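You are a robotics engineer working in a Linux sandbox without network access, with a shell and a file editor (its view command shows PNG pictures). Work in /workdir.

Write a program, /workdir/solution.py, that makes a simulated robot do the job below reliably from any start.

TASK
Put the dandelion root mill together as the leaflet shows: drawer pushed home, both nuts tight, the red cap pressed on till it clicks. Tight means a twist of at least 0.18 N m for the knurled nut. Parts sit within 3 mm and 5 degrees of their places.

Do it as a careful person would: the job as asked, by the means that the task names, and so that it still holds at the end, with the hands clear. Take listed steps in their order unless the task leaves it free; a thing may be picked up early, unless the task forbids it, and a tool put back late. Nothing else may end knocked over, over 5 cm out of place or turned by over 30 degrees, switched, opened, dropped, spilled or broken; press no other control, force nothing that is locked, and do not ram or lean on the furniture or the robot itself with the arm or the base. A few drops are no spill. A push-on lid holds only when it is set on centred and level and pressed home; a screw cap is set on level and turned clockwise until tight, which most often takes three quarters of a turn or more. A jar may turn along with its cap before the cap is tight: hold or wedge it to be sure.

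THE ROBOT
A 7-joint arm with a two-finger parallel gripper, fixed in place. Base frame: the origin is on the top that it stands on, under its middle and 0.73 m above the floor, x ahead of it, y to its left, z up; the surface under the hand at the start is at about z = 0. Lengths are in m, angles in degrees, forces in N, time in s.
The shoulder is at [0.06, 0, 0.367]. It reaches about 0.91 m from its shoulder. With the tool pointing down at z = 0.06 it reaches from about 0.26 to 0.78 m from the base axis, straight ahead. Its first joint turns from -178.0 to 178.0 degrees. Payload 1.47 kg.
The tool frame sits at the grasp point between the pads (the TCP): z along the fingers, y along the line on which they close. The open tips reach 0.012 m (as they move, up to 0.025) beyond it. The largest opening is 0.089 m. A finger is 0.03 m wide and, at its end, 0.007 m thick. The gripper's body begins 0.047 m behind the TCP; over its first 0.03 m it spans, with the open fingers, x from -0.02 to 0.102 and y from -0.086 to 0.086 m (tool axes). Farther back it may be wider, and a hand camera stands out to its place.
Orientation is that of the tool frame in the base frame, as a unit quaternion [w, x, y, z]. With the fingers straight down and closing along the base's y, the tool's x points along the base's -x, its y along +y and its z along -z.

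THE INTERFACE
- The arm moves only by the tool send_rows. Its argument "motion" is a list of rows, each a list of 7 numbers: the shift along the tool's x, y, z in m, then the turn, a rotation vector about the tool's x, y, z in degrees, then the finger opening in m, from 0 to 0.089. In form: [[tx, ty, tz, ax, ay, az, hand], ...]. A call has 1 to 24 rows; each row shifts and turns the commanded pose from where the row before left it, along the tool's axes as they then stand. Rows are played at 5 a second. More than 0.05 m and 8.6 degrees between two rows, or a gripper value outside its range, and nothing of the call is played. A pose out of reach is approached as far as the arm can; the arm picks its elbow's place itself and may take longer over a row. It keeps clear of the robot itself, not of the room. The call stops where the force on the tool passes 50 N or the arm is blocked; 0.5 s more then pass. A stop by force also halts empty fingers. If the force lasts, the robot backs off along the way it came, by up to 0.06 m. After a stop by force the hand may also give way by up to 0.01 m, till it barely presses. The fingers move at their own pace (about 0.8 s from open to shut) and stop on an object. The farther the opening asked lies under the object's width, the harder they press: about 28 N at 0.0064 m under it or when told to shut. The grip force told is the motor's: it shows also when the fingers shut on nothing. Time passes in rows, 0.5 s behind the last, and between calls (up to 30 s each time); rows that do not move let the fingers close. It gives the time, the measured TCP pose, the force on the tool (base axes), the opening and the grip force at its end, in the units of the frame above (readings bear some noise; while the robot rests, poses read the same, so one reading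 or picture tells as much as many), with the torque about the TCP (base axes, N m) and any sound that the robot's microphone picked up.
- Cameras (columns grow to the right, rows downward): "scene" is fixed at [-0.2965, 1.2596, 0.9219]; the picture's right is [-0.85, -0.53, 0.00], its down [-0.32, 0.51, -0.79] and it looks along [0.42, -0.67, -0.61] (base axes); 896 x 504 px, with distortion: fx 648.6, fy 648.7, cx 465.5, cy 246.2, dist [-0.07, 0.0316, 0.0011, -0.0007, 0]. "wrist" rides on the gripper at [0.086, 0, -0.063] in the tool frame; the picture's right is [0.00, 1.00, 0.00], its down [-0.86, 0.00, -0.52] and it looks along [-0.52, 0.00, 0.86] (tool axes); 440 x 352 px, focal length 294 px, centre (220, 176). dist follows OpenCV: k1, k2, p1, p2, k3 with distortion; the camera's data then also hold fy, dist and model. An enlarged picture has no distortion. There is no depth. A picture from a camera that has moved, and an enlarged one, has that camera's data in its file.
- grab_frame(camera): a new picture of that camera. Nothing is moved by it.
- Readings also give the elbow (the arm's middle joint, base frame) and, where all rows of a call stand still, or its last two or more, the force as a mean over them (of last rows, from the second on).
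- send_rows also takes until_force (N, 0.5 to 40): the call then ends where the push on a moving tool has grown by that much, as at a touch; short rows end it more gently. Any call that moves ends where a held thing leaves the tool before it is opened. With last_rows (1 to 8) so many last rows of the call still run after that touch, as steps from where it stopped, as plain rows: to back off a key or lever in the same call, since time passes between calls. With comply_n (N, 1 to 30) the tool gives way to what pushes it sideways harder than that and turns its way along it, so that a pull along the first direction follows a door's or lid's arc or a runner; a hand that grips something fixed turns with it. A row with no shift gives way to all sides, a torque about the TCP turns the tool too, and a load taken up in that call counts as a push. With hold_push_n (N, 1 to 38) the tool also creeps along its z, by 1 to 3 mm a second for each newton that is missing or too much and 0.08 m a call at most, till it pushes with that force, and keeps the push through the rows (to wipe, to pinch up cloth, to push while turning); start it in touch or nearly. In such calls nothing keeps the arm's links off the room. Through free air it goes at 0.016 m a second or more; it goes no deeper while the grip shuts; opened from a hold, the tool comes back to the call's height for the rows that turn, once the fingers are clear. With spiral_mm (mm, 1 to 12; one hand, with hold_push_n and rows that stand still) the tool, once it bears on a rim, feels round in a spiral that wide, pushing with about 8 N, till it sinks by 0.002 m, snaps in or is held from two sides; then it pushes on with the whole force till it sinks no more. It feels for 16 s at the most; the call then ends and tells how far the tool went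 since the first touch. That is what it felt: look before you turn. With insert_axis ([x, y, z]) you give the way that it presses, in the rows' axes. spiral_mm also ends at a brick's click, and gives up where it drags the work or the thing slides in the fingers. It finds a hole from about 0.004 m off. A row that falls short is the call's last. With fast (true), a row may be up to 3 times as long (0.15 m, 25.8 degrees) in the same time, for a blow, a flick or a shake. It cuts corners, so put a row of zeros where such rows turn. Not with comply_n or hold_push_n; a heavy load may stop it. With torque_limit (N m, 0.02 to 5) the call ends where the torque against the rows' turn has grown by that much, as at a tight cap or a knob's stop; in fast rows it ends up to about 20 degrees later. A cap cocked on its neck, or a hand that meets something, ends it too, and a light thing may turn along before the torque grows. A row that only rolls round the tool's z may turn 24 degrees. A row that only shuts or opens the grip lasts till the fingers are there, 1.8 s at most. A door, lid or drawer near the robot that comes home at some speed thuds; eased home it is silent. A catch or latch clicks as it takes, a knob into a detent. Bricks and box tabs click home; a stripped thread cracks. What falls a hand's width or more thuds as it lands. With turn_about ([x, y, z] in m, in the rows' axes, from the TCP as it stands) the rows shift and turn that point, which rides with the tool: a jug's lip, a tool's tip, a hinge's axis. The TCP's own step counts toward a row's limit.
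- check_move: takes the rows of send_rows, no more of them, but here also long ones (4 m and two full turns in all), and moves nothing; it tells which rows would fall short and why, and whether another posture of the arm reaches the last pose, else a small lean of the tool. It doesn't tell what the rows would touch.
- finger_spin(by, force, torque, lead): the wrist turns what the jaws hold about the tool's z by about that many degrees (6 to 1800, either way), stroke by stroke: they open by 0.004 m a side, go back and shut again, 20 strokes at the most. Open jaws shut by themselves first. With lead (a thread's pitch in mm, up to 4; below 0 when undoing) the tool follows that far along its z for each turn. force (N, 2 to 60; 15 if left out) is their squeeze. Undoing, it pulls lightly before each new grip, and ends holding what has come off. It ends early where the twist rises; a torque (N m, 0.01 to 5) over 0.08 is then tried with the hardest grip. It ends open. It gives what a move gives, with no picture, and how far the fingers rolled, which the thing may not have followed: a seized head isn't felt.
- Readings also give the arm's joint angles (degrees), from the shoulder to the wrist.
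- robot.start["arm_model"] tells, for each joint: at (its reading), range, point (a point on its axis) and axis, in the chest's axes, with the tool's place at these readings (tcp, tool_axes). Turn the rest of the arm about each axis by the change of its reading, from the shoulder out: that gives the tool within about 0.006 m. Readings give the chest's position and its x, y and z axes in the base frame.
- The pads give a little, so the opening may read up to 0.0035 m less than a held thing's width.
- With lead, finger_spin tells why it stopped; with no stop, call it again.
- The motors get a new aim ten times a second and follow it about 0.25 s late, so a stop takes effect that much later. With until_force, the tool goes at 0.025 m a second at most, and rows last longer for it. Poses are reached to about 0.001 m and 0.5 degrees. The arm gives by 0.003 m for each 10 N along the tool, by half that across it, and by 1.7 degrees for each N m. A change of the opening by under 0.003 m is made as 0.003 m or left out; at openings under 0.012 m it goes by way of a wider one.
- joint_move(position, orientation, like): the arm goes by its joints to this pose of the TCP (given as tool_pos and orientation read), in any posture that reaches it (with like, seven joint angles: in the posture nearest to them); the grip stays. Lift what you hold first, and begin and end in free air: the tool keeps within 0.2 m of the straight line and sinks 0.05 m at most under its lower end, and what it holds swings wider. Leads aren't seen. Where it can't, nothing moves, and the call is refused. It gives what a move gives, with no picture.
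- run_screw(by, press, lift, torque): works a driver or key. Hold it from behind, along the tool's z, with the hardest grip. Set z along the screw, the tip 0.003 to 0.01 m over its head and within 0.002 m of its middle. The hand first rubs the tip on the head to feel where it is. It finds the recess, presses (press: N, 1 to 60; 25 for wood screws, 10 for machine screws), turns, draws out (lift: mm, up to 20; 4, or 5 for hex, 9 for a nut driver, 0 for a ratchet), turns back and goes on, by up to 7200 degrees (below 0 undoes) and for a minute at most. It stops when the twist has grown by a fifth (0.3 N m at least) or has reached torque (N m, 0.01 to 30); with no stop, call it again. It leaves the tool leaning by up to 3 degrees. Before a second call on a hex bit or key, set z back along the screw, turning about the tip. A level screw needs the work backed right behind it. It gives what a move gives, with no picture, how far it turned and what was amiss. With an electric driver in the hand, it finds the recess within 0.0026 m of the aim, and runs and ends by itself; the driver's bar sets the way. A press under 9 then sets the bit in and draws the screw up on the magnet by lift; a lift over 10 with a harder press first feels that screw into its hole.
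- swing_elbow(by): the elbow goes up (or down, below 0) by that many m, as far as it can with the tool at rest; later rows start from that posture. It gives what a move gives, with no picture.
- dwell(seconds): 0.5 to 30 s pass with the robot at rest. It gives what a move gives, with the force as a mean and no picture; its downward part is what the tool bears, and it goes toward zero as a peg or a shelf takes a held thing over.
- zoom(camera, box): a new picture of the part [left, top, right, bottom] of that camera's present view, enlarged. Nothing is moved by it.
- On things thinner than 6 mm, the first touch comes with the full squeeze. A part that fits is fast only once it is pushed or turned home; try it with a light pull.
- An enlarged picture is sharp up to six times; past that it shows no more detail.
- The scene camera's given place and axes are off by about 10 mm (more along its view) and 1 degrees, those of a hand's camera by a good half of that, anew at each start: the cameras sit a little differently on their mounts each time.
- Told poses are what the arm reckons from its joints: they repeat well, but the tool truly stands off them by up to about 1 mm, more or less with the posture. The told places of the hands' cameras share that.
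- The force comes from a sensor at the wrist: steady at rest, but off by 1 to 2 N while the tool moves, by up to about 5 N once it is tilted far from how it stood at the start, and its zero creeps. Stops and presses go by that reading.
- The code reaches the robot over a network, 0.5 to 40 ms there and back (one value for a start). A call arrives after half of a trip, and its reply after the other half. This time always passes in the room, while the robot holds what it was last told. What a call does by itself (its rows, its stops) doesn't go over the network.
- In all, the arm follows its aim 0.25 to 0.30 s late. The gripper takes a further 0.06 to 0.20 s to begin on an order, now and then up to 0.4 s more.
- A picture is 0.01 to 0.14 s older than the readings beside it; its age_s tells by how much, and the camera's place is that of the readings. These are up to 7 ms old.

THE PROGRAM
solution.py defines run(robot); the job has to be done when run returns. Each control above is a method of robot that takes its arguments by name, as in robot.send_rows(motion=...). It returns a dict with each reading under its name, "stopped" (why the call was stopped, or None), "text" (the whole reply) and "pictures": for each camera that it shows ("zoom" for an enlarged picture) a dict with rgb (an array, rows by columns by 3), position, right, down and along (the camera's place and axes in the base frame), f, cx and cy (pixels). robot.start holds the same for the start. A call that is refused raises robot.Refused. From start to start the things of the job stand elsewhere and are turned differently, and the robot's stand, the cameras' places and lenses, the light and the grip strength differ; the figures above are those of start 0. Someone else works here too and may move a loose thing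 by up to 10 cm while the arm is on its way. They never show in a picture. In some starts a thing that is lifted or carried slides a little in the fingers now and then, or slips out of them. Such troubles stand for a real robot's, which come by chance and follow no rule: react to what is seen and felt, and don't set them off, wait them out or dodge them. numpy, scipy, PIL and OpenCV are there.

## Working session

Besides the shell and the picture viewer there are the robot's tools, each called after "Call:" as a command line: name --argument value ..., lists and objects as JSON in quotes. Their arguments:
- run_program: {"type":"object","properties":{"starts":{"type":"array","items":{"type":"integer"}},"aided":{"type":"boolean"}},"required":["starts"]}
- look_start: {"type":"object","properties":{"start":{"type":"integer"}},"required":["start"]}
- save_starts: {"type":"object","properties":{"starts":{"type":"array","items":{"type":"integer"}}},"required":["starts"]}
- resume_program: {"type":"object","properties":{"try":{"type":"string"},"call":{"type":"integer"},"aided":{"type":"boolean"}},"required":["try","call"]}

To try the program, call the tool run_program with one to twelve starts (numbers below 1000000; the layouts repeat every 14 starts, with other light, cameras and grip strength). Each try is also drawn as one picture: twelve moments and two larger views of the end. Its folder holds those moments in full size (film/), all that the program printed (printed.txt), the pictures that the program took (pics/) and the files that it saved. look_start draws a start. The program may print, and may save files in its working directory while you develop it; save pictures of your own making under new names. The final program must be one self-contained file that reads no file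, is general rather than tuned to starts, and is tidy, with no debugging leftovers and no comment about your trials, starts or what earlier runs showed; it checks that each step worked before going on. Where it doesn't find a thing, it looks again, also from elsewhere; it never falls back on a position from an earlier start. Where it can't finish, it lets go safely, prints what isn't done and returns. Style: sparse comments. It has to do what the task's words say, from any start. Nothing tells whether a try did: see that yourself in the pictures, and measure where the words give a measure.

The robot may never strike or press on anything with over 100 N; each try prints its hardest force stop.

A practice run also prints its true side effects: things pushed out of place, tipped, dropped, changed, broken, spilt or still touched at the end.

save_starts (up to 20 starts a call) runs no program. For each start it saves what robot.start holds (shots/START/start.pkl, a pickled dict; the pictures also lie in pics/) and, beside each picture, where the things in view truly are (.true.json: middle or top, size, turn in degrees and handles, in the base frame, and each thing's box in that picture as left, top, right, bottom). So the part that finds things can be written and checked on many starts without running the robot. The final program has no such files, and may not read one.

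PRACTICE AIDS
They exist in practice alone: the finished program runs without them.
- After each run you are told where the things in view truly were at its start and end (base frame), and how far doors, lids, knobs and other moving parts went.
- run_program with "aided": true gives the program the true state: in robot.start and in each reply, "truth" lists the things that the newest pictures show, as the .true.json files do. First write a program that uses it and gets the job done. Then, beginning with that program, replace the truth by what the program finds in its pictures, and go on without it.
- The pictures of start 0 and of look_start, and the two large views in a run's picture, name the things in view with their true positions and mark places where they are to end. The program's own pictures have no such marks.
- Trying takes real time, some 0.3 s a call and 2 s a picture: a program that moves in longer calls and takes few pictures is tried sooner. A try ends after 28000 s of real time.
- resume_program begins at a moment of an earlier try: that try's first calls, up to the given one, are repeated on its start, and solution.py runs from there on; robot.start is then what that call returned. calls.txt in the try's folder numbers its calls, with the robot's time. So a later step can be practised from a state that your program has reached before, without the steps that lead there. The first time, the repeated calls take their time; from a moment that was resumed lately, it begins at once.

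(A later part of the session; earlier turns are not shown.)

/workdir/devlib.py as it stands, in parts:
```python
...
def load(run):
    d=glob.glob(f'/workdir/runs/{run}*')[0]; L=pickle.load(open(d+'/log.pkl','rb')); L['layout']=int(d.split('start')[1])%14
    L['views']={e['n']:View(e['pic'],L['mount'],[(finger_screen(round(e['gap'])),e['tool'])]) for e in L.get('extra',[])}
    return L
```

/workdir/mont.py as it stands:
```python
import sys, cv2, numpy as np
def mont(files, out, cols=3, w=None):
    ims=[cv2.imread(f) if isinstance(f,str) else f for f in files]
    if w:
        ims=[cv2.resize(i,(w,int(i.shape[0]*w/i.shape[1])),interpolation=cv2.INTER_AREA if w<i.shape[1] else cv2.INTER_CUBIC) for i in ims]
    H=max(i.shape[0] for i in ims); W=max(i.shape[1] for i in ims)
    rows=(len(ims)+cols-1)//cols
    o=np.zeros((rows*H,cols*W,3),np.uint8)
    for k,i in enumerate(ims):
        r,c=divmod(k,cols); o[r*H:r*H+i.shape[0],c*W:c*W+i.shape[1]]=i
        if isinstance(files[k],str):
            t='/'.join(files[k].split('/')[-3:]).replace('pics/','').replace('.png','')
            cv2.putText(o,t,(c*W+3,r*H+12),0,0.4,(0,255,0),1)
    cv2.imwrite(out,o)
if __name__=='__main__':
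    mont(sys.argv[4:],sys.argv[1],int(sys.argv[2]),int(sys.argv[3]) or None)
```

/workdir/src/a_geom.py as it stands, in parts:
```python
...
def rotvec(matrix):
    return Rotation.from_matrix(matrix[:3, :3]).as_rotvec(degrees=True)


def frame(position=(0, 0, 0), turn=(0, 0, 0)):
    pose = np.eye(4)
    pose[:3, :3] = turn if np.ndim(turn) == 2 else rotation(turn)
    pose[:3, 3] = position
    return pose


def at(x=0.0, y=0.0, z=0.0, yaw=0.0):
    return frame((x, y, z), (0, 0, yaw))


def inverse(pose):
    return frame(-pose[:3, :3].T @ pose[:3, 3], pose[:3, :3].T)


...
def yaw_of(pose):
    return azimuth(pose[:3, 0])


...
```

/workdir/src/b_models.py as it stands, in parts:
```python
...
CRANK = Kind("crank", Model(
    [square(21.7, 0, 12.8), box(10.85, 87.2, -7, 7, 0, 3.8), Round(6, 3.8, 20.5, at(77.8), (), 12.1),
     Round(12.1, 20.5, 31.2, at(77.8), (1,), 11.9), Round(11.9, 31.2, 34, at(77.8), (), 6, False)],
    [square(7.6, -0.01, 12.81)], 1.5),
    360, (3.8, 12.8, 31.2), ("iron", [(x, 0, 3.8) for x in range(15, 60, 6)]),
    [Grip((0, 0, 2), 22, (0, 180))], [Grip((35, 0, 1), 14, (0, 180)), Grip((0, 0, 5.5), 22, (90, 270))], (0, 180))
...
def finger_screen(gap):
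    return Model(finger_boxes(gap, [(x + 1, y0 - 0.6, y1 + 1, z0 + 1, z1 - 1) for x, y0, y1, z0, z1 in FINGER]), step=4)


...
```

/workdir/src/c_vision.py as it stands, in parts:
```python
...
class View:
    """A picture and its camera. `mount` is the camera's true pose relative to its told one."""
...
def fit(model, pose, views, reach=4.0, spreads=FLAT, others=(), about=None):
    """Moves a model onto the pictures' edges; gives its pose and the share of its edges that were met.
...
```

```bash
cd /workdir && cat tmp/log.py; cat show.py; cat devlib.py; cat brief.sh resume.sh build.sh; ls runs | tail -20
```

```text
# ======== dev logging (not part of the final program)
import pickle as _pk, re as _re, traceback as _tb, time as _time, sys as _sys
np.set_printoptions(precision=1, suppress=True, linewidth=200)
_L = open('log.txt', 'w'); _PICS = []; _S = dict(n=0, A=None, pic=None)
def _log(*a):
    print(_re.sub(r'(?<=\S) +', ' ', ' '.join(map(str, (_S['n'], *a)))).replace('[ ', '[').replace(' ]', ']').replace('-0. ', '0 ').replace('-0.]', '0]').replace('0. ', '0 ').replace('0.]', '0]'), file=_L, flush=True)
_KNOWN = ('clock', 'tool_pos', 'orientation', 'ft_force', 'ft_torque', 'finger_gap', 'finger_force', 'joint angles', 'elbow', 'chest', 'joints allow', 'mean force', 'out of reach, approached as far as the arm can: row 1')
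class _Spy:
    def __init__(s, r): s._r = r; s.start = r.start; s.Refused = r.Refused
    def __getattr__(s, name):
        f = getattr(s._r, name)
        def g(**k):
            _S['n'] += 1
            out = f(**k); A = _S['A']; _S['t'] = out.get('clock', _S.get('t'))
            if name in ('zoom', 'grab_frame'):
                _S['pic'] = _S['n']
                if out.get('truth'): _S['truth'] = out['truth']
                return out
            extra = ' | '.join(l for l in out['text'].split('\n') if l.strip() and not l.startswith(_KNOWN))
            opts = {a: b for a, b in k.items() if a not in ('motion', 'position', 'orientation', 'like', 'seconds')}
            p = np.array(out['tool_pos']) * 1000
            if A is not None and A.mill.pose is not None: p = apply(inverse(A.mill.pose), p)
            for a, b in (('the force on the tool changed by as much as was asked', 'FORCE'), ("; the commanded pose now lies on the row's line, as far along as the tool got", '')):
                extra = extra.replace(a, b)
            F = np.array(out['ft_force'])
            if A is not None and A.mill.pose is not None: F = F @ A.mill.pose[:3, :3]
            extra = _re.sub(r'stopped in row \d+: FORCE', 'F!', extra); opts.pop('insert_axis', 0)
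            if abs(out['joint angles'][2]) > 45 and name != 'dwell': _log('  elbow', name, np.array(out['joint angles']))
            opts = {a: round(b, 1) if isinstance(b, float) and b > 1 else b for a, b in opts.items() if a not in ('lead', 'force', 'torque')}
            extra = extra.replace('stopped: the twist at the wrist rose to the torque asked for', 'TIGHT').replace('stopped in row 1: it sank and bears again, or is held from two sides; the commanded pose is now the measured one', 'SANK').replace('the tool went since the first touch', 'went')
            if name != 'swing_elbow' and (set(opts) - {'until_force', 'like'} or extra or np.linalg.norm(F) > 3.5):
                _log(f"  {name[:6]}{len(k.get('motion', '')) or ''} {','.join(f'{a[:5]}={b}' for a, b in opts.items())} m={p} F={F} Tz={out['ft_torque'][2]} g={out['finger_gap']*1000:.1f} {extra[:420]}")
            return out
        return g
def _d(a, b):
    d = inverse(a) @ b; return f"{d[:3,3]} {rotvec(d)}"
def _wrap(cls, name, after=None, say=1):
    f = getattr(cls, name)
    def g(self, *a, **k):
        names = [x.kind.name for x in a if isinstance(x, Thing)]
        if say and name in ('shift', 'put_aside', 'find', 'recover', 'stand_up'): _log(name, *names)
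        st = dict(hold=self.hold, pose=a[0].pose if names else None)
        r = f(self, *a, **k)
        if after: after(self, a, r, st)
        return r
    setattr(cls, name, g)
_fit = fit
_BEST = {}
def fit(model, pose, views, reach=4.0, spreads=FLAT, others=(), about=None):
    r = _fit(model, pose, views, reach, spreads, others, about)
    f = _sys._getframe(1)
    while f.f_code.co_name in ('<genexpr>', '<listcomp>', 'fitted'): f = f.f_back
    who = f.f_code.co_name
    if who not in ('rate', 'find_mill', 'find_leaflet'):
        A = _S['A']; key = _S['pic']
        if key not in _BEST or r[1] > _BEST[key]['share'] or who == 'inspect':
            _BEST[key] = dict(n=key, who=who, pic=dict(views[0].picture), mount=views[0].mount.copy(), before=_BEST.get(key, dict(before=pose))['before'], after=r[0], share=r[1],
                          model=[k for k, v in globals().items() if v is model or getattr(v, 'model', None) is model][:1], tool=A.arm.pose, gap=A.arm.gap)
    return r
def _last(): 
    b = _BEST.get(_S['pic']); return f"pic {b['n']} share {b['share']:.2f}" if b else f"pic {_S['pic']} nofit"
def _m(s, p):
    if p is None: return None
    d = inverse(s.mill.pose) @ p; return f"{d[:3,3]} yaw {yaw_of(d):.1f} lean {lean_of(d):.1f}"
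for _n in ('stack', 'shift', 'put_aside', 'find', 'start_nut', 'run_down', 'tighten_nuts', 'fit_crank', 'set_cap', 'press_cap', 'aim_crank', 'slide_drawer_in', 'push_drawer_home', 'recover', 'stand_up'):
    if hasattr(Assembly, _n): _wrap(Assembly, _n, (lambda s, a, r, st: _log('    found', *[(t.kind.name, _m(s, t.pose)) for t in a[0] if len(a[0]) < 3 or t.pose is None])) if _n == 'find' else None)
_wrap(Assembly, 'inspect', lambda s, a, r, st: _log('    inspect', r, _last(), _d(st['pose'], a[0].pose)), 0)
_wrap(Assembly, 'close_on', lambda s, a, r, st: _log('    grip', s.hold[:3, 3], 'gap', round(s.arm.gap, 1), 'q', s.arm.joints[[2, 6]]), 0)
_wrap(Assembly, 'check_hold', lambda s, a, r, st: _log('    hold', r, _last(), s.hold[:3, 3], 'turn', rotvec(s.hold @ inverse(st['hold'])), 'gap', round(s.arm.gap, 1), 'q', s.arm.joints[[2, 6]]), 0)
_wrap(Assembly, 'measure_mill', lambda s, a, r, st: _log('    mill', _last(), _m(s, r)) if _BEST[_S['pic']]['share'] < 0.6 or apart(r, s.mill.pose) > 0.8 else 0, 0)
_wrap(Assembly, 'measure_tip', lambda s, a, r, st: _log('    tip', _last(), _m(s, r)), 0)
_wrap(Assembly, 'measure', lambda s, a, r, st: _log('    seen', _last(), _m(s, r)), 0)
_wrap(Assembly, 'nut_height', lambda s, a, r, st: _log('    nut', _last(), r and round(r, 2)), 0)
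_wrap(Assembly, 'lower', lambda s, a, r, st: _log('    lowered', _m(s, s.arm.pose @ s.hold)), 0)
_wrap(Assembly, 'locate_mill', lambda s, a, r, st: _log('    mill', s.mill.pose[:3, 3], round(yaw_of(s.mill.pose), 1), 'mount', s.mount[:3, 3], rotvec(s.mount)))
_wrap(Assembly, 'mosaic', lambda s, a, r, st: _PICS.append(dict(n=_S['n'], pic=dict(r.picture), tool=s.arm.pose, gap=s.arm.gap)), 0)
_STATES = {}
def _state(A):
    ix = {id(t): k for k, t in enumerate(A.things)}; f = lambda t: None if t is None else ix[id(t)]
    return dict(left=len(A.todo), mount=A.mount.copy(), lens=A.lens, leaflet=getattr(A, 'leaflet', None), colour=A.colour, held=f(A.held), hold=A.hold, width=A.width,
                aim=A.arm.aim, opening=A.arm.opening, clicks=A.arm.clicks, tip=A.tip, cbc=A.clicks_before_cap, nut_tools={f(k): v for k, v in A.nut_tools.items()},
                things=[dict(place=t.place, base=f(t.base), rider=f(t.rider), fitted=t.fitted, misses=t.misses, near=t.near, empty=t.model is EMPTY_HOLDER) for t in A.things],
                start={k: v for k, v in _S['start'].items() if k in ('arm_model', 'chest position')})
def _restore(A, s):
    g = lambda k: None if k is None else A.things[k]
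    A.todo = A.todo[-s['left']:]; A.mount[:] = s['mount']; A.lens = s['lens']; A.colour = s['colour']; A.place_leaflet(s['leaflet'])
    A.held, A.hold, A.width = g(s['held']), s['hold'], s['width']; A.arm.aim, A.arm.opening, A.arm.clicks = s['aim'], s['opening'], s['clicks']
    A.tip, A.clicks_before_cap = s['tip'], s['cbc']
    A.nut_tools = {g(k): v for k, v in s['nut_tools'].items()}
    for t, d in zip(A.things, s['things']):
        t.place, t.base, t.rider, t.fitted, t.misses, t.near = d['place'], g(d['base']), g(d['rider']), d['fitted'], d['misses'], d['near']
        if d['empty']: t.model = EMPTY_HOLDER
def _marked(name, f):
    def g():
        _STATES[_S['n']] = _pk.loads(_pk.dumps(_state(_S['A']))); _log(f"== {name} (t={_S.get('t', 0):.0f} real={_time.time() - _S['t0']:.0f})"); f()
    return g
_init = Assembly.__init__
def _i(self, robot):
    _init(self, robot); _S['A'] = self
    if _RESUME: _restore(self, _RESUME)
    self.todo = [(n, _marked(n, f)) for n, f in self.todo]
Assembly.__init__ = _i
def _t(self, *a):
    _log('TROUBLE', *a); Exception.__init__(self, *a)
Trouble.__init__ = _t
_run = run
_RESUME = None
def run(robot):
    _S['t0'] = _time.time(); spy = _Spy(robot)
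    if _RESUME:
        spy.start = dict(robot.start, **_RESUME['start']); _S['n'] = _RESUME['n']
        if 'wrist' not in spy.start.get('pictures', {}): spy.start['pictures'] = spy.grab_frame(camera='wrist')['pictures']
    _S['start'] = spy.start
    try:
        _run(spy)
    except Exception:
        _log(_tb.format_exc()); print(_tb.format_exc()[-600:])
    finally:
        A = _S['A']
        _pk.dump(dict(pics=list(_BEST.values()), mill=A.mill.pose, mount=A.mount, states=_STATES, extra=_PICS), open('log.pkl', 'wb'))
        _log('end t', _S.get('t'), 'real', round(_time.time() - _S['t0']))
from devlib import *
# show.py run k pic[:b] ...   (b: draw the pose before the fit)
L=pickle.load(open(glob.glob(f'runs/{sys.argv[1]}*')[0]+'/log.pkl','rb')); k=float(sys.argv[2]); ims=[]
for a in sys.argv[3:]:
    n=int(a.split(':')[0]); r=[p for p in L['pics'] if p['n']==n][-1]
    m=globals()[r['model'][0]]; m=getattr(m,'model',m)
    v=View(r['pic'],r['mount'],[(finger_screen(round(r['gap'])),r['tool'])])
    im=draw(v,[] if a.endswith(':n') else [(m,r['before' if a.endswith(':b') else 'after'])],k*440/v.size[0])
    cv2.putText(im,f"{n} {r['who']}",(4,14),0,0.5,(0,255,255),1); ims.append(cv2.resize(im,(int(440*k),int(352*k))))
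c=max(1,min(len(ims),int(1400/(440*k))))
while len(ims)%c: ims.append(ims[0]*0)
cv2.imwrite('tmp/m.png',np.vstack([np.hstack(ims[i:i+c]) for i in range(0,len(ims),c)]))
import cv2; cv2.setNumThreads(1)
import pickle, cv2, numpy as np, glob, json, time, sys
for _f in ['src/a_geom.py','src/b_models.py','src/c_vision.py']:
    try: exec(compile(open('/workdir/'+_f).read(),_f,'exec'))
    except FileNotFoundError: pass
from mont import mont
np.set_printoptions(precision=2,suppress=True,linewidth=200)
def draw(view, items, k=2):
    im=np.clip(view.image-20,0,255).astype(np.uint8)[:,:,::-1]
    im=cv2.resize(im,None,fx=k,fy=k,interpolation=cv2.INTER_CUBIC)
    for model,pose in items:
        t=Trace(view,model,pose,[o for o in items if o[0] is not model])
        if len(t.points)<2: continue
        t.match(pose,0.6)
        for p,ok in zip(view.project(apply(pose,t.points)),t.agrees(pose)):
            cv2.circle(im,tuple(np.round(((p+.5)*k-.5)*8).astype(int)),8,(0,255,0) if ok else (255,0,255),-1,cv2.LINE_AA,3)
    return im
def fitdims(make, dims, pose, views, free, mount=None, reach=(3,3,2,1.2,.8,.6,.6), freedom=FLAT):
    """fit model dimensions: match at fixed correspondences via nearest model point shift"""
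    dims=dict(dims)
    from scipy.spatial import cKDTree
    for r in reach:
        m=make(dims)
        tr=[t for t in (Trace(v,m,pose) for v in views) if len(t.points)>5]
        for t in tr: t.match(pose,r)
        shifts=[]
        for key in free:
            d2=dict(dims); d2[key]+=0.01; m2=make(d2); row=[]
            for t in tr:
                e=apply(inverse(pose),t.view.eye)
                P=np.vstack([s.edges(e,m.step)[0] for s in m2.solids]+[s.edges(None,m.step)[0] for s in m2.holes])
                dd,i=cKDTree(P).query(t.points); row.append((P[i]-t.points)/0.01*(dd<0.05)[:,None])
            shifts.append(row)
        base=[t.points.copy() for t in tr]
        def res(d):
            out=[]
            for j,t in enumerate(tr):
                t.points=base[j]+sum(d[12+k]*shifts[k][j] for k in range(len(free)))
                out.append(t.errors(pose@frame(d[:3],d[3:6]),t.view.pose@frame(d[6:9],d[9:12])))
            return np.concatenate(out)
        x=solve(res,tr,np.zeros(12+len(free)),list(freedom)+([5,5,5,1,1,1] if mount is not None else [1e-4]*6)+[2]*len(free))
        pose=pose@frame(x[:3],x[3:6])
        if mount is not None: mount[:]=mount@frame(x[6:9],x[9:12])
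        for k,key in enumerate(free): dims[key]+=x[12+k]
    print({k:round(float(v),2) for k,v in dims.items()}, pose[:3,3], rotvec(pose))
    return dims,pose

def start(i): return pickle.load(open(f'shots/{i}/start.pkl','rb'))

NAMES={'grounds drawer':DRAWER,'ring burr':BURR,'burr spindle':SPINDLE,'mill hopper':HOPPER,'bearing bridge':BRIDGE,'spacer collar':COLLAR,'mill crank':CRANK,'knurled nut':NUT,'spindle cap':CAP}
def truth(i):
    out=[]
    for t in json.load(open(f'/workdir/shots/{i}/pics/000_scene.true.json'))['things']:
        k=NAMES.get(t['name'])
        if k is None: continue
        p=at(t['centre'][0]*1000,t['centre'][1]*1000,0,t['yaw'])
        if k is DRAWER: p=p@at(0,-32)
        if k is CRANK: p=p@at(-39.5,0)
        if k is SPINDLE: k=HOLDER
        out.append((k,p))
    return out
def surveys():
    for d in sorted(glob.glob('/workdir/runs/00[89]_start*'))+['/workdir/runs/007_start0']:
        i=int(d.split('start')[1]); L=pickle.load(open(d+'/log.pkl','rb')); n=L.get('n',4)
        vs=[View(l['pic'],L['mount'],[(finger_screen(round(l['gap'])),l['pose'])]) for l in L['log']]
        yield i,L,vs[:n],vs[n:n+5]
KINDS=[DRAWER,HOLDER,HOPPER,BRIDGE,CRANK,BURR,NUT,COLLAR,CAP]
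def load(run):
    d=glob.glob(f'/workdir/runs/{run}*')[0]; L=pickle.load(open(d+'/log.pkl','rb')); L['layout']=int(d.split('start')[1])%14
    L['views']={e['n']:View(e['pic'],L['mount'],[(finger_screen(round(e['gap'])),e['tool'])]) for e in L.get('extra',[])}
    return L
#!/bin/bash
# ./brief.sh run : the log without its routine lines
grep -vE "inspect True pic [0-9]+ share (0\.[7-9]|1\.)|  grip |lowered|F!$|nut pic [0-9]+ share (0\.[7-9]|1\.)|seen pic [0-9]+ share (0\.[7-9]|1\.)|tip pic [0-9]+ share (0\.[7-9]|1\.)|mill pic [0-9]+ share (0\.[6-9]|1\.)|hold True pic [0-9]+ share (0\.[7-9]|1\.)[0-9]+ \[[^]]*\] turn \[-?0(\.[0-9])? -?0(\.[0-9])? -?0(\.[0-9])?\]|fingers rolled: [0-9.]+ \| strokes: [0-9]+$" /workdir/runs/$1*/log.txt | cut -c1-${2:-210}
#!/bin/bash
# ./resume.sh run call : dev build that resumes from the state logged at that call
cd /workdir; python3 - "$@" <<'P'
import sys,glob,pickle,base64
L=pickle.load(open(glob.glob(f'runs/{sys.argv[1]}*')[0]+'/log.pkl','rb')); n=int(sys.argv[2]); s=L['states'][n]; s['n']=n
open('tmp/resume.py','w').write(f"import base64\n_RESUME = _pk.loads(base64.b64decode({base64.b64encode(pickle.dumps(s))!r}))\n")
P
./build.sh tmp/log.py tmp/resume.py
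#!/bin/bash
# ./build.sh [extra files appended]
cd /workdir; cat src/*.py "$@" > solution.py; python3 -m py_compile solution.py && wc -l solution.py
008_start4
008_start5
008_start6
008_start7
008_start8
009_start10
009_start11
009_start12
009_start13
009_start3
009_start9
010_start3
011_start3
012_start14
012_start15
013_start17
014_start14
014_start16
014_start18
014_start19
```

```bash
cd /workdir && ./brief.sh 014_start19 230 | head -120; cat runs/014_start19/printed.txt | head -20
```

```text
0 == finding the mill (t=0 real=0)
20 mill [596.8 -69.3 -0.4] -44.7 mount [-9.3 3.9 -4.5] [-0.7 0.6 -0.4]
20 == finding the parts (t=47 real=72)
20 find
51 found
51 == the drawer in its slot (t=69 real=148)
55 inspect True pic 55 share 0.41 [-1.7 -3. 1.] [0 0 0.4]
59 grip [-20.2 -1.4 57.] gap 10.8 q [-7.2 -21.6]
70 == the drawer pushed home (t=133 real=200)
77 send_r14 until=15.1 m=[-0.2 -93.7 48.9] F=[-1.9 -13. 4.1] Tz=0.03 g=0.0 
78 dwell m=[-0.2 -93.7 48.9] F=[-2. -13.2 4.4] Tz=0.03 g=0.0 
80 == the ring burr (t=152 real=219)
80 shift ring burr
84 inspect True pic 84 share 0.41 [-0.8 -0.8 -0.2] [0 0 0.6]
88 grip [-5.7 0 29.5] gap 40.0 q [-0.6 -5.1]
89 put_aside
104 grip [0.8 0 34.4] gap 40.0 q [-4. -33.]
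117 == the spindle (t=209 real=278)
121 inspect True pic 121 share 0.45 [-1. -0.1 -0.5] [0 0 0]
125 grip [-1. 0 103.] gap 9.9 q [-7.8 32.8]
129 hold True pic 129 share 0.72 [5.9 -0.6 114.6] turn [0 5.7 0] gap 7.1 q [-7.4 35.1]
134 hold True pic 134 share 0.84 [-2. -0.4 129.] turn [-0.3 -5.2 -0.4] gap 7.1 q [-6.4 31.1]
135 TROUBLE the spindle didn't go down on its seat
135 recover
136 == the spindle (t=235 real=307)
148 == the hopper (t=251 real=326)
152 inspect True pic 152 share 0.38 [1. -0.1 -0.3] [0 0 0]
156 grip [-0.5 0 55.6] gap 59.6 q [2.6 -4.]
171 == the bridge (t=295 real=374)
175 inspect True pic 175 share 0.30 [-1.2 0.1 -0.6] [0 0 0.1]
179 grip [-0.2 0 27.1] gap 22.1 q [0.1 -63.8]
193 == the left nut (t=333 real=423)
201 grip [0.2 0 29.7] gap 25.5 q [-9.2 -12.6]
213 == the left nut run down (t=399 real=489)
221 == the right nut (t=498 real=580)
230 grip [-0.1 0 30.5] gap 26.0 q [-12.3 116.8]
242 == both nuts tight (t=569 real=644)
244 finger by=900.0 m=[45.4 -1.2 167.2] F=[-0.1 0 -0.4] Tz=0.01 g=39.6 fingers rolled: 543.0 | strokes: 6 | TIGHT
251 finger by=900.0 m=[-47.5 -0.9 166.8] F=[0.2 0.4 0] Tz=0.0 g=38.9 fingers rolled: 246.0 | strokes: 4 | TIGHT
258 finger by=900.0 m=[46.1 -1.5 166.7] F=[0.1 0.4 0] Tz=0.0 g=38.4 fingers rolled: 1.0 | strokes: 2 | TIGHT
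261 == the collar (t=740 real=806)
265 inspect True pic 265 share 0.24 [0.3 0.3 0] [0 0 0]
269 grip [-0.4 0 28.5] gap 19.6 q [1.5 -10.1]
280 send_r1 hold_=9,spira=4 m=[1.5 0.8 176.4] F=[0.1 -0.2 -0.1] Tz=0.0 g=19.6 went: [-0.0007, 0.0, -0.0308] | SANK
286 == the crank (t=775 real=842)
291 inspect True pic 291 share 0.42 [1. -0.5 0.5] [0 0 0.2]
295 grip [0.2 0 26.5] gap 22.1 q [-15. 18.1]
301 tip pic 301 share 0.00 [0.2 0.5 65.8] yaw 0.2 lean 0.0
306 send_r1 torqu=0.6 m=[0.6 -1. 190.9] F=[0.4 0 0.2] Tz=0.0 g=22.1 
309 TROUBLE the crank isn't on its seat
309 recover
310 == the crank (t=810 real=878)
310 find
418 found ('crank', None)
418 TROUBLE the crank wasn't found
418 recover
419 == the crank (t=925 real=1030)
419 find
523 found ('crank', None)
523 TROUBLE the crank wasn't found
523 recover
524 == the crank (t=1037 real=1167)
524 find
628 found ('crank', None)
628 TROUBLE the crank wasn't found
628 recover
629 == the crank (t=1151 real=1300)
629 find
733 found ('crank', None)
733 TROUBLE the crank wasn't found
733 recover
734 == the crank (t=1262 real=1442)
734 find
838 found ('crank', None)
838 TROUBLE the crank wasn't found
839 end t 1377.4 real 1576
the spindle: the spindle didn't go down on its seat
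the crank: the crank isn't on its seat
the crank: the crank wasn't found
the crank: the crank wasn't found
the crank: the crank wasn't found
the crank: the crank wasn't found
the crank: the crank wasn't found
Not done: the crank; the cap; the cap pressed on; the crank in line with the bridge
```

View /workdir/start0/pics/000_scene.png

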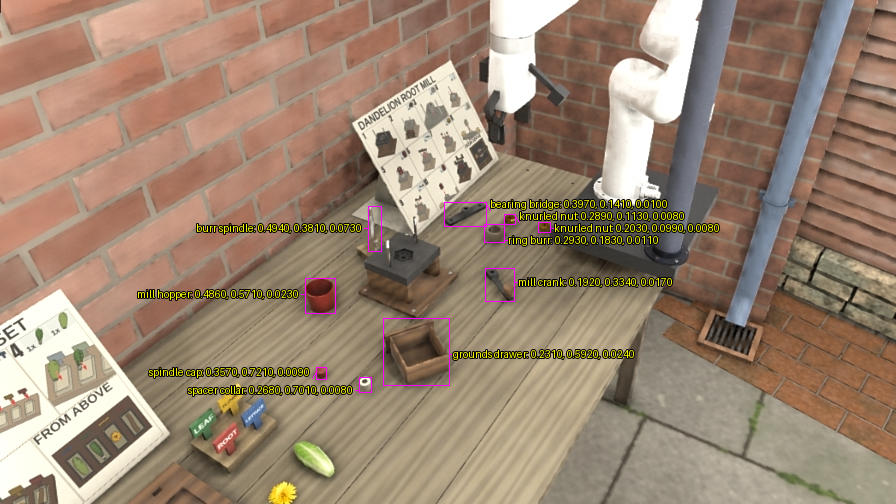

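```bash
cd /workdir && sed -n '/== the spindle/,/== the hopper/p' runs/014_start19/log.txt | cut -c1-260; sed -n '/== the collar/,/recover/p' runs/014_start19/log.txt | cut -c1-260;  sed -n '/== the collar/,/recover/p' runs/014_start14/log.txt | cut -c1-260; ./py show.py 014_start19 1.05 129 134 308 309 ; 
```

```text
117 == the spindle (t=209 real=278)
121 inspect True pic 121 share 0.45 [-1. -0.1 -0.5] [0 0 0]
125 grip [-1. 0 103.] gap 9.9 q [-7.8 32.8]
129 hold True pic 129 share 0.72 [5.9 -0.6 114.6] turn [0 5.7 0] gap 7.1 q [-7.4 35.1]
133 send_r24 until=4 m=[5.8 -0.6 213.3] F=[0 -0.6 -0.1] Tz=0.01 g=7.1 F!
134 hold True pic 134 share 0.84 [-2. -0.4 129.] turn [-0.3 -5.2 -0.4] gap 7.1 q [-6.4 31.1]
135 TROUBLE the spindle didn't go down on its seat
135 recover
136 == the spindle (t=235 real=307)
139 hold True pic 139 share 0.88 [-1.9 -0.4 129.] turn [0 -0.2 -0.2] gap 6.9 q [-7.3 34.9]
145 lowered [0.3 0.4 64.4] yaw 90.2 lean 0.3
148 seen pic 148 share 0.89 [0.8 0.7 67.] yaw 90.1 lean 0.0
148 == the hopper (t=251 real=326)
261 == the collar (t=740 real=806)
265 inspect True pic 265 share 0.24 [0.3 0.3 0] [0 0 0]
269 grip [-0.4 0 28.5] gap 19.6 q [1.5 -10.1]
273 hold True pic 273 share 0.96 [-0.3 -0.5 28.7] turn [0 -0.1 0] gap 19.6 q [-16.9 1.9]
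275 tip pic 275 share 0.87 [0.6 0.6 66.4] yaw -0.1 lean 0.0
278 send_r24 until=4 m=[1.3 1. 207.1] F=[0.1 -0.3 0.8] Tz=0.01 g=19.6 F!
279 hold True pic 279 share 0.92 [-0.3 -0.6 28.8] turn [0 0 0] gap 19.6 q [-16.4 1.3]
280 send_r1 hold_=9,spira=4 m=[1.5 0.8 176.4] F=[0.1 -0.2 -0.1] Tz=0.0 g=19.6 went: [-0.0007, 0.0, -0.0308] | SANK
281 lowered [0.9 1.4 147.7] yaw -0.1 lean 0.2
284 seen pic 284 share 0.98 [0.6 0.9 148.3] yaw -0.0 lean 0.1
286 tip pic 286 share 0.88 [0.3 0.6 66.3] yaw 0.1 lean 0.0
286 == the crank (t=775 real=842)
291 inspect True pic 291 share 0.42 [1. -0.5 0.5] [0 0 0.2]
295 grip [0.2 0 26.5] gap 22.1 q [-15. 18.1]
299 hold True pic 299 share 0.87 [-0.1 -1.5 27.] turn [-0.1 -0.6 -0.7] gap 22.1 q [-20 32.2]
301 tip pic 301 share 0.00 [0.2 0.5 65.8] yaw 0.2 lean 0.0
304 send_r24 until=4 m=[0.6 -0.9 190.9] F=[0.5 -0.1 0.2] Tz=0.01 g=22.1 F!
305 lowered [0.7 0.7 163.9] yaw 0.8 lean 0.0
306 send_r1 torqu=0.6 m=[0.6 -1. 190.9] F=[0.4 0 0.2] Tz=0.0 g=22.1 
309 seen pic 309 share 0.76 [3.2 0.2 167.6] yaw -0.1 lean 1.6
309 TROUBLE the crank isn't on its seat
309 recover
290 == the collar (t=976 real=1095)
290 shift collar
295 inspect True pic 295 share 0.26 [-0.6 -0.2 0] [0 0 0]
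299 grip [-5.2 0 31.7] gap 20.0 q [14.8 4.5]
300 put_aside
304 hold True pic 304 share 0.88 [-4.3 -0.7 32.2] turn [-0.1 0 -0.2] gap 20.0 q [15.9 -71.5]
306 send_r10 until=3 m=[-148.2 -156. 32.9] F=[-0.5 -0.4 0.5] Tz=0.0 g=20.0 F!
312 inspect True pic 312 share 0.30 [0 0 0.1] [0 0 0]
316 grip [-0.8 0 29.] gap 20.0 q [-0.3 -0.2]
320 hold True pic 320 share 0.93 [-1.7 -0.7 29.5] turn [0.1 0.2 0] gap 20.0 q [-7.2 -7.8]
322 tip pic 322 share 0.82 [0.4 -0.6 66.1] yaw 0.2 lean 0.0
328 lowered [0 0 148.] yaw 149.9 lean 0.4
331 seen pic 331 share 0.99 [-0.6 -0.4 148.5] yaw 149.9 lean 0.1
333 tip pic 333 share 0.79 [0.2 -0.7 66.] yaw 0.2 lean 0.0
333 == the crank (t=1038 real=1144)
337 inspect True pic 337 share 0.26 [0.1 1.2 -0.1] [0 0 -1.3]
341 grip [-0.4 0 26.2] gap 22.0 q [0.2 -84.8]
347 hold True pic 347 share 0.81 [-2.2 1.4 26.4] turn [-0.1 -0.6 0] gap 22.0 q [-6.2 141.6]
349 tip pic 349 share 0.00 [0.2 -0.6 66.] yaw 0.3 lean 0.0
352 send_r24 until=4 m=[1.2 0.7 201.4] F=[-1.8 -1. -1.4] Tz=0.0 g=22.0 F!
353 hold True pic 353 share 0.75 [-2.4 1.3 26.4] turn [0.2 -0.1 0] gap 22.0 q [-6.3 142.3]
354 send_r1 hold_=9,spira=4 m=[-1.2 -0.6 190.7] F=[-0.1 -0.8 0.4] Tz=0.01 g=22.0 went: [-0.0017, 0.0024, 0.0001] | SANK
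355 lowered [-3. -1.6 164.2] yaw 0.2 lean 0.8
356 send_r1 torqu=0.6 m=[-1.4 -0.5 190.7] F=[0.2 -0.6 0.1] Tz=0.0 g=22.0 
359 seen pic 359 share 0.65 [1.5 -1.8 166.8] yaw 0.5 lean 0.6
359 TROUBLE the crank isn't on its seat
359 recoverTraceback (most recent call last):
  File "/workdir/show.py", line 5, in <module>
    n=int(a.split(':')[0]); r=[p for p in L['pics'] if p['n']==n][-1]
                              ~~~~~~~~~~~~~~~~~~~~~~~~~~~~~~~~~~~^^^^
IndexError: list index out of range
```

```bash
cd /workdir && ./py show.py 014_start19 1.05 129 134 309 309:b 299 301:b
```

```text
(no output)
```

View /workdir/tmp/m.png

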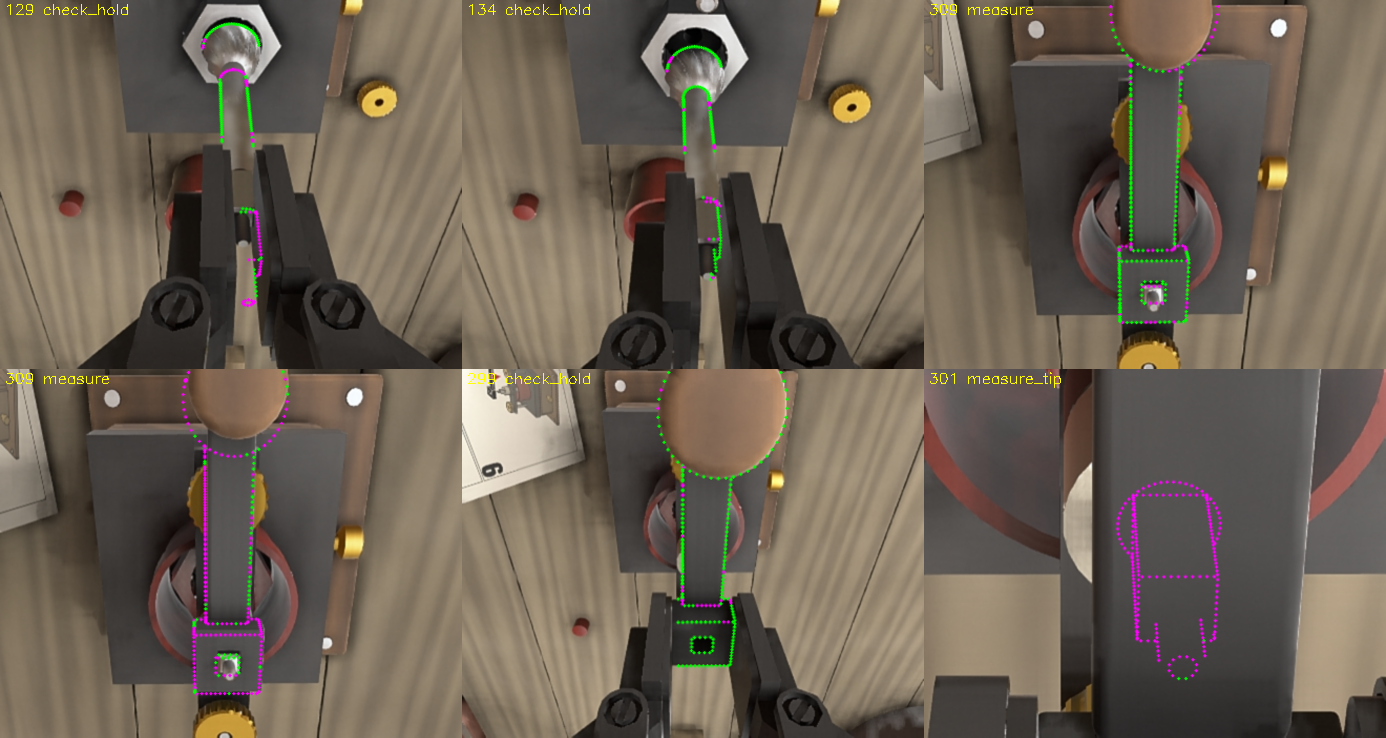

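```bash
cd /workdir && grep -nE -B7 -A3 "TROUBLE the arm" runs/014_start16/log.txt runs/014_start18/log.txt | cut -d: -f2- | cut -c1-330 | sed 's/runs.014_start1.\/log.txt-//'; sed -n '116,121p' runs/014_start16/calls.txt | cut -c1-300
```

```text
26-112 hold True pic 112 share 0.97 [-0.8 0.9 34.5] turn [0 0 -0.1] gap 40.0 q [6.9 23.7]
 [0.0004, -0.0016, -0.0005]
28-114 dwell m=[0.5 0.1 108.] F=[-3.9 10.1 5.6] Tz=-0.2 g=40.0 
29-115 send_r1 m=[0.5 0.2 108.] F=[-3.5 8.7 2.8] Tz=-0.15 g=40.0 
30-115 lowered [-0.1 0 73.5] yaw 60.6 lean 1.7
31-118 seen pic 118 share 0.94 [0 -0.4 74.2] yaw 60.0 lean 0.1
32-118 == the spindle (t=234 real=310)
33:119 TROUBLE the arm didn't get where it was sent (out of reach)
34-119 recover
35-120 == the spindle (t=237 real=312)
36-124 inspect True pic 124 share 0.32 [-0.6 -0.1 -0.7] [0 0 -0.1]
--
13-80 send_r21 until=37.8 m=[0.9 -93.4 47.4] F=[-3.1 -28.4 9.] Tz=0.05 g=0.0 
14-81 dwell m=[0.9 -93.4 47.4] F=[-3.2 -28.4 9.2] Tz=0.06 g=0.0 
15-83 seen pic 83 share 0.86 [0.6 -49.4 10.3] yaw 0.1 lean 0.2
16-83 == the ring burr (t=161 real=239)
17-87 inspect True pic 87 share 0.33 [1.2 -1.7 1.] [0 0 0.5]
18-91 grip [0.2 0 34.1] gap 40.0 q [-8.6 -5.8]
 the held thing left the tool; the commanded pose is now the measured one
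20:93 TROUBLE the arm didn't get where it was sent (stopped in row 4: the held thing left the tool; the commanded pose is now the measured one)
21-93 recover
22-94 == the ring burr (t=179 real=253)
23-94 find
--
47-185 send_r6 until=4 m=[0.7 -1.1 154.9] F=[-0.6 0.4 -1.9] Tz=0.01 g=22.0 F!
48-186 lowered [0.8 0.5 128.] yaw 0.1 lean 0.2
49-189 seen pic 189 share 0.89 [0.4 0.8 127.7] yaw 0.2 lean 0.2
50-189 == the left nut (t=332 real=429)
51-193 inspect True pic 193 share 0.42 [1.7 0.5 0.5] [0 0 0]
52-197 grip [-0.5 0 30.2] gap 26.0 q [-1.3 -0.6]
 the held thing left the tool; the commanded pose is now the measured one
54:199 TROUBLE the arm didn't get where it was sent (stopped in row 4: the held thing left the tool; the commanded pose is now the measured one)
55-199 recover
56-200 == the left nut (t=349 real=443)
57-200 find
--
 [-0.0009, 0.0007, -0.0019]
105-315 dwell m=[0.3 -0.6 174.2] F=[0.2 -1.4 7.9] Tz=0.01 g=19.2 
106-316 send_r1 m=[0.3 -0.6 174.2] F=[3. 0.7 1.7] Tz=-0.01 g=19.2 
107-316 lowered [-0.9 0.7 145.2] yaw 0.5 lean 0.3
108-319 seen pic 319 share 0.96 [-0.4 0.6 148.1] yaw 0.1 lean 0.1
109-321 tip pic 321 share 0.91 [-0.3 0.3 65.6] yaw -36.0 lean 0.0
110-321 == the crank (t=893 real=1006)
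111:322 TROUBLE the arm didn't get where it was sent (out of reach)
112-322 recover
113-324 elbow send_rows [86.9 3.2 -53.6 112.4 2.9 66.1 87.8]
114-325 == the crank (t=904 real=1011)
116 231.6 s send_rows
117 233.5 s send_rows
118 233.5 s zoom
119 235.9 s send_rows
120 236.9 s dwell
121 238.1 s send_rows
```

```bash
cd /workdir && cat > tmp/c1.py <<'E'
from devlib import *
for run in ['014_start14','014_start16','014_start18','014_start19']:
    L=pickle.load(open(f'runs/{run}/log.pkl','rb'))
    for r in L['pics']:
        if r['model']==['CRANK'] and r['who'] in('measure','aim_crank'):
            v=View(r['pic'],r['mount'],[(finger_screen(round(r['gap'])),r['tool'])])
            p=r['before']; p=at(*p[:2,3],164+L['mill'][2,3],yaw_of(L['mill']))
            for droop in (0,2,4):
                s,sh=fit(CRANK.model,p@frame(turn=(0,droop,0)),[v],2.5,(1,1,1.5,1,2,3))
                d=inverse(p)@s; print(run,r['n'],r['who'],droop,round(sh,2),d[:3,3],rotvec(d))
E
./py tmp/c1.py
```

```text
014_start14 359 measure 0 0.7 [-0.54 -0.93  1.1 ] [0.7  3.39 0.48]
014_start14 359 measure 2 0.69 [-0.42 -1.06  1.27] [0.   3.23 0.32]
014_start14 359 measure 4 0.7 [-0.76 -0.91  0.9 ] [0.78 3.73 0.48]
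014_start16 303 measure 0 0.83 [1.67 0.38 0.77] [0.22 4.41 0.48]
014_start16 303 measure 2 0.83 [1.6  0.38 0.87] [0.19 4.48 0.48]
014_start16 303 measure 4 0.84 [1.54 0.38 0.96] [0.21 4.53 0.47]
014_start16 349 aim_crank 0 0.54 [ 0.77 -0.69 -1.2 ] [ 0.57 -0.08  1.3 ]
014_start16 349 aim_crank 2 0.69 [ 0.84 -0.47  0.65] [-0.76  4.76  0.6 ]
014_start16 349 aim_crank 4 0.69 [ 0.71 -0.5   0.44] [-0.71  5.03  0.54]
014_start18 348 measure 0 0.64 [1.18 0.26 1.42] [-0.68  1.09  0.16]
014_start18 348 measure 2 0.71 [1.02 0.27 1.65] [-0.47  3.97  0.11]
014_start18 348 measure 4 0.71 [0.69 0.28 1.23] [-0.43  4.45  0.09]
014_start18 383 aim_crank 0 0.54 [ 0.51  0.06 -0.25] [-1.36  4.06  0.12]
014_start18 383 aim_crank 2 0.54 [ 0.41  0.05 -0.35] [-1.36  4.36  0.04]
014_start18 383 aim_crank 4 0.52 [ 0.34  0.06 -0.4 ] [-1.3   4.6  -0.03]
014_start19 309 measure 0 0.79 [ 0.86 -0.41  1.07] [ 0.53  4.83 -0.17]
014_start19 309 measure 2 0.8 [ 0.71 -0.39  0.88] [ 0.56  5.07 -0.21]
014_start19 309 measure 4 0.82 [ 0.56 -0.38  0.7 ] [ 0.64  5.32 -0.23]
```

```bash
cd /workdir && ls runs/014_start16 runs/014_start16/film; ls runs/014_start16/pics | tail -5; python3 - <<'E'
import json,glob
for f in sorted(glob.glob('runs/014_start16/**/*.json',recursive=True))[-3:]: print(f)
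for f in glob.glob('runs/014_start16/**/*true*',recursive=True)[:5]: print(f)
t=json.load(open('shots/0/pics/000_scene.true.json'))
print([x for x in t['things'] if 'crank' in x['name'] or 'cap' in x['name']]); print({k:v for k,v in t.items() if k!='things'})
E
```

```text
runs/014_start16:
calls.txt
film
film.png
log.pkl
log.txt
pics
printed.txt
solution.py

runs/014_start16/film:
00_0s.png
01_34s.png
02_56s.png
03_114s.png
04_155s.png
05_198s.png
06_242s.png
07_303s.png
08_374s.png
09_603s.png
10_811s.png
11_950s.png
370_zoom.png
377_zoom.json
377_zoom.png
389_zoom.json
389_zoom.png
runs/014_start16/pics/370_zoom.json
runs/014_start16/pics/377_zoom.json
runs/014_start16/pics/389_zoom.json
[{'name': 'mill crank', 'centre': [0.192, 0.334, 0.017], 'size': [0.101, 0.024, 0.034], 'yaw': 146.0, 'tilt': 0, 'foot_top_z': [0.0, 0.034], 'box': [485, 268, 514, 301]}, {'name': 'spindle cap', 'centre': [0.357, 0.721, 0.009], 'size': [0.018, 0.018, 0.017], 'yaw': 24.0, 'tilt': 0, 'foot_top_z': [0.0, 0.017], 'box': [316, 367, 326, 379]}]
{'time_s': 0.0}
```

```bash
cd /workdir && grep -hE -B3 -A3 "spira" runs/01[234]_start*/log.txt | grep -vE "^--|seen|==|tip pic" | cut -c1-170
```

```text
207 mill pic 207 share 0.76 [-0.5 -0.6 -0.1] yaw -0.1 lean 0.0
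210 send_r17 until=4 m=[-48.8 -1.1 179.5] F=[-0.1 -0.5 0] Tz=0.01 g=25.9 F!
211 hold True pic 211 share 0.97 [2.1 0.9 30.3] turn [-0.1 -0.2 0] gap 25.9 q [15.5 6.3]
212 send_r1 hold_=10,spira=4 m=[-47.9 -0.5 170.6] F=[0.1 -0.1 0.1] Tz=0.0 g=25.1 the tool went since the first touch: [0.0013, 0.0, -0.0016] | stopped in row 1: it sank a
213 lowered [-46.1 0.1 140.3] yaw -152.3 lean 0.6
214 finger by=720.0,force=15,torqu=0.28,lead=1.0 m=[-48.2 -0.4 167.4] F=[0.6 0.1 0.4] Tz=0.03 g=38.1 fingers rolled: 720.0 | strokes: 6
215 mill pic 215 share 0.71 [-0.4 -0.7 0] yaw -0.1 lean 0.0
271 hold True pic 271 share 0.98 [0 0.7 29.9] turn [0.1 0.2 0] gap 25.9 q [-14.4 -6.7]
275 send_r17 until=4 m=[46.4 0.8 178.9] F=[0.8 0.4 0.1] Tz=0.03 g=25.9 F!
276 hold True pic 276 share 0.97 [0.1 0.6 29.8] turn [0.1 -0.1 0] gap 25.9 q [-13.8 -7.3]
277 send_r1 hold_=10,spira=4 m=[45.5 -0.6 170.8] F=[0.8 0.3 0.8] Tz=0.02 g=25.1 the tool went since the first touch: [-0.0013, -0.0002, -0.0013] | stopped in row 1: it sa
278 lowered [46.1 -0.8 140.9] yaw 120.6 lean 0.9
279 finger by=720.0,force=15,torqu=0.28,lead=1.0 m=[45.6 -0.2 169.3] F=[1.2 0.4 0.7] Tz=0.03 g=38.3 fingers rolled: 720.0 | strokes: 5
281 nut pic 281 share 0.89 3.76
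257 hold True pic 257 share 0.99 [-0.4 -1.1 30.1] turn [0 -0.1 0] gap 25.2 q [-12.1 2.5]
261 send_r17 until=4 m=[47.5 0.9 179.9] F=[0.6 0.1 -0.2] Tz=-0.01 g=25.2 F!
262 hold True pic 262 share 0.98 [-0.4 -0.8 30.2] turn [0.1 -0.2 0] gap 25.2 q [-11.5 2.1]
263 send_r1 hold_=9,spira=4 m=[48.2 -0.1 172.1] F=[-0.2 0.3 0.3] Tz=0.0 g=25.2 went: [-0.0011, -0.0007, -0.0077] | SANK
264 lowered [47.6 -0.7 141.9] yaw 89.9 lean 0.4
265 finger by=720.0 m=[47.5 0.5 169.9] F=[0 0.1 -0.6] Tz=-0.01 g=38.4 fingers rolled: 720.0 | strokes: 5
267 nut pic 267 share 0.88 4.02
352 send_r24 until=4 m=[1.2 0.7 201.4] F=[-1.8 -1. -1.4] Tz=0.0 g=22.0 F!
353 hold True pic 353 share 0.75 [-2.4 1.3 26.4] turn [0.2 -0.1 0] gap 22.0 q [-6.3 142.3]
354 send_r1 hold_=9,spira=4 m=[-1.2 -0.6 190.7] F=[-0.1 -0.8 0.4] Tz=0.01 g=22.0 went: [-0.0017, 0.0024, 0.0001] | SANK
355 lowered [-3. -1.6 164.2] yaw 0.2 lean 0.8
356 send_r1 torqu=0.6 m=[-1.4 -0.5 190.7] F=[0.2 -0.6 0.1] Tz=0.0 g=22.0 
107 hold True pic 107 share 0.96 [-1.2 1.1 34.5] turn [0 -0.1 -0.5] gap 40.0 q [7.7 21.9]
111 send_r11 until=4 m=[-0.2 1.7 114.7] F=[-0.3 -0.2 -1.3] Tz=0.02 g=40.0 F!
112 hold True pic 112 share 0.97 [-0.8 0.9 34.5] turn [0 0 -0.1] gap 40.0 q [6.9 23.7]
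113 send_r1 hold_=9,spira=4 m=[0.5 0.2 107.9] F=[-4.6 8.5 6.7] Tz=-0.21 g=40.0 went: [0.0004, -0.0016, -0.0005]
114 dwell m=[0.5 0.1 108.] F=[-3.9 10.1 5.6] Tz=-0.2 g=40.0 
115 send_r1 m=[0.5 0.2 108.] F=[-3.5 8.7 2.8] Tz=-0.15 g=40.0 
115 lowered [-0.1 0 73.5] yaw 60.6 lean 1.7
312 send_r24 until=4 m=[1. -1.4 206.9] F=[0 0.3 -0.4] Tz=0.0 g=19.5 F!
313 hold True pic 313 share 0.90 [0.1 -1.8 29.] turn [0.1 0.2 0] gap 19.5 q [-28.7 -8.1]
314 send_r1 hold_=9,spira=4 m=[0.3 -0.7 174.2] F=[0.1 -1.7 7.9] Tz=-0.01 g=19.2 went: [-0.0009, 0.0007, -0.0019]
315 dwell m=[0.3 -0.6 174.2] F=[0.2 -1.4 7.9] Tz=0.01 g=19.2 
316 send_r1 m=[0.3 -0.6 174.2] F=[3. 0.7 1.7] Tz=-0.01 g=19.2 
316 lowered [-0.9 0.7 145.2] yaw 0.5 lean 0.3
278 send_r24 until=4 m=[1.3 1. 207.1] F=[0.1 -0.3 0.8] Tz=0.01 g=19.6 F!
279 hold True pic 279 share 0.92 [-0.3 -0.6 28.8] turn [0 0 0] gap 19.6 q [-16.4 1.3]
280 send_r1 hold_=9,spira=4 m=[1.5 0.8 176.4] F=[0.1 -0.2 -0.1] Tz=0.0 g=19.6 went: [-0.0007, 0.0, -0.0308] | SANK
281 lowered [0.9 1.4 147.7] yaw -0.1 lean 0.2
```

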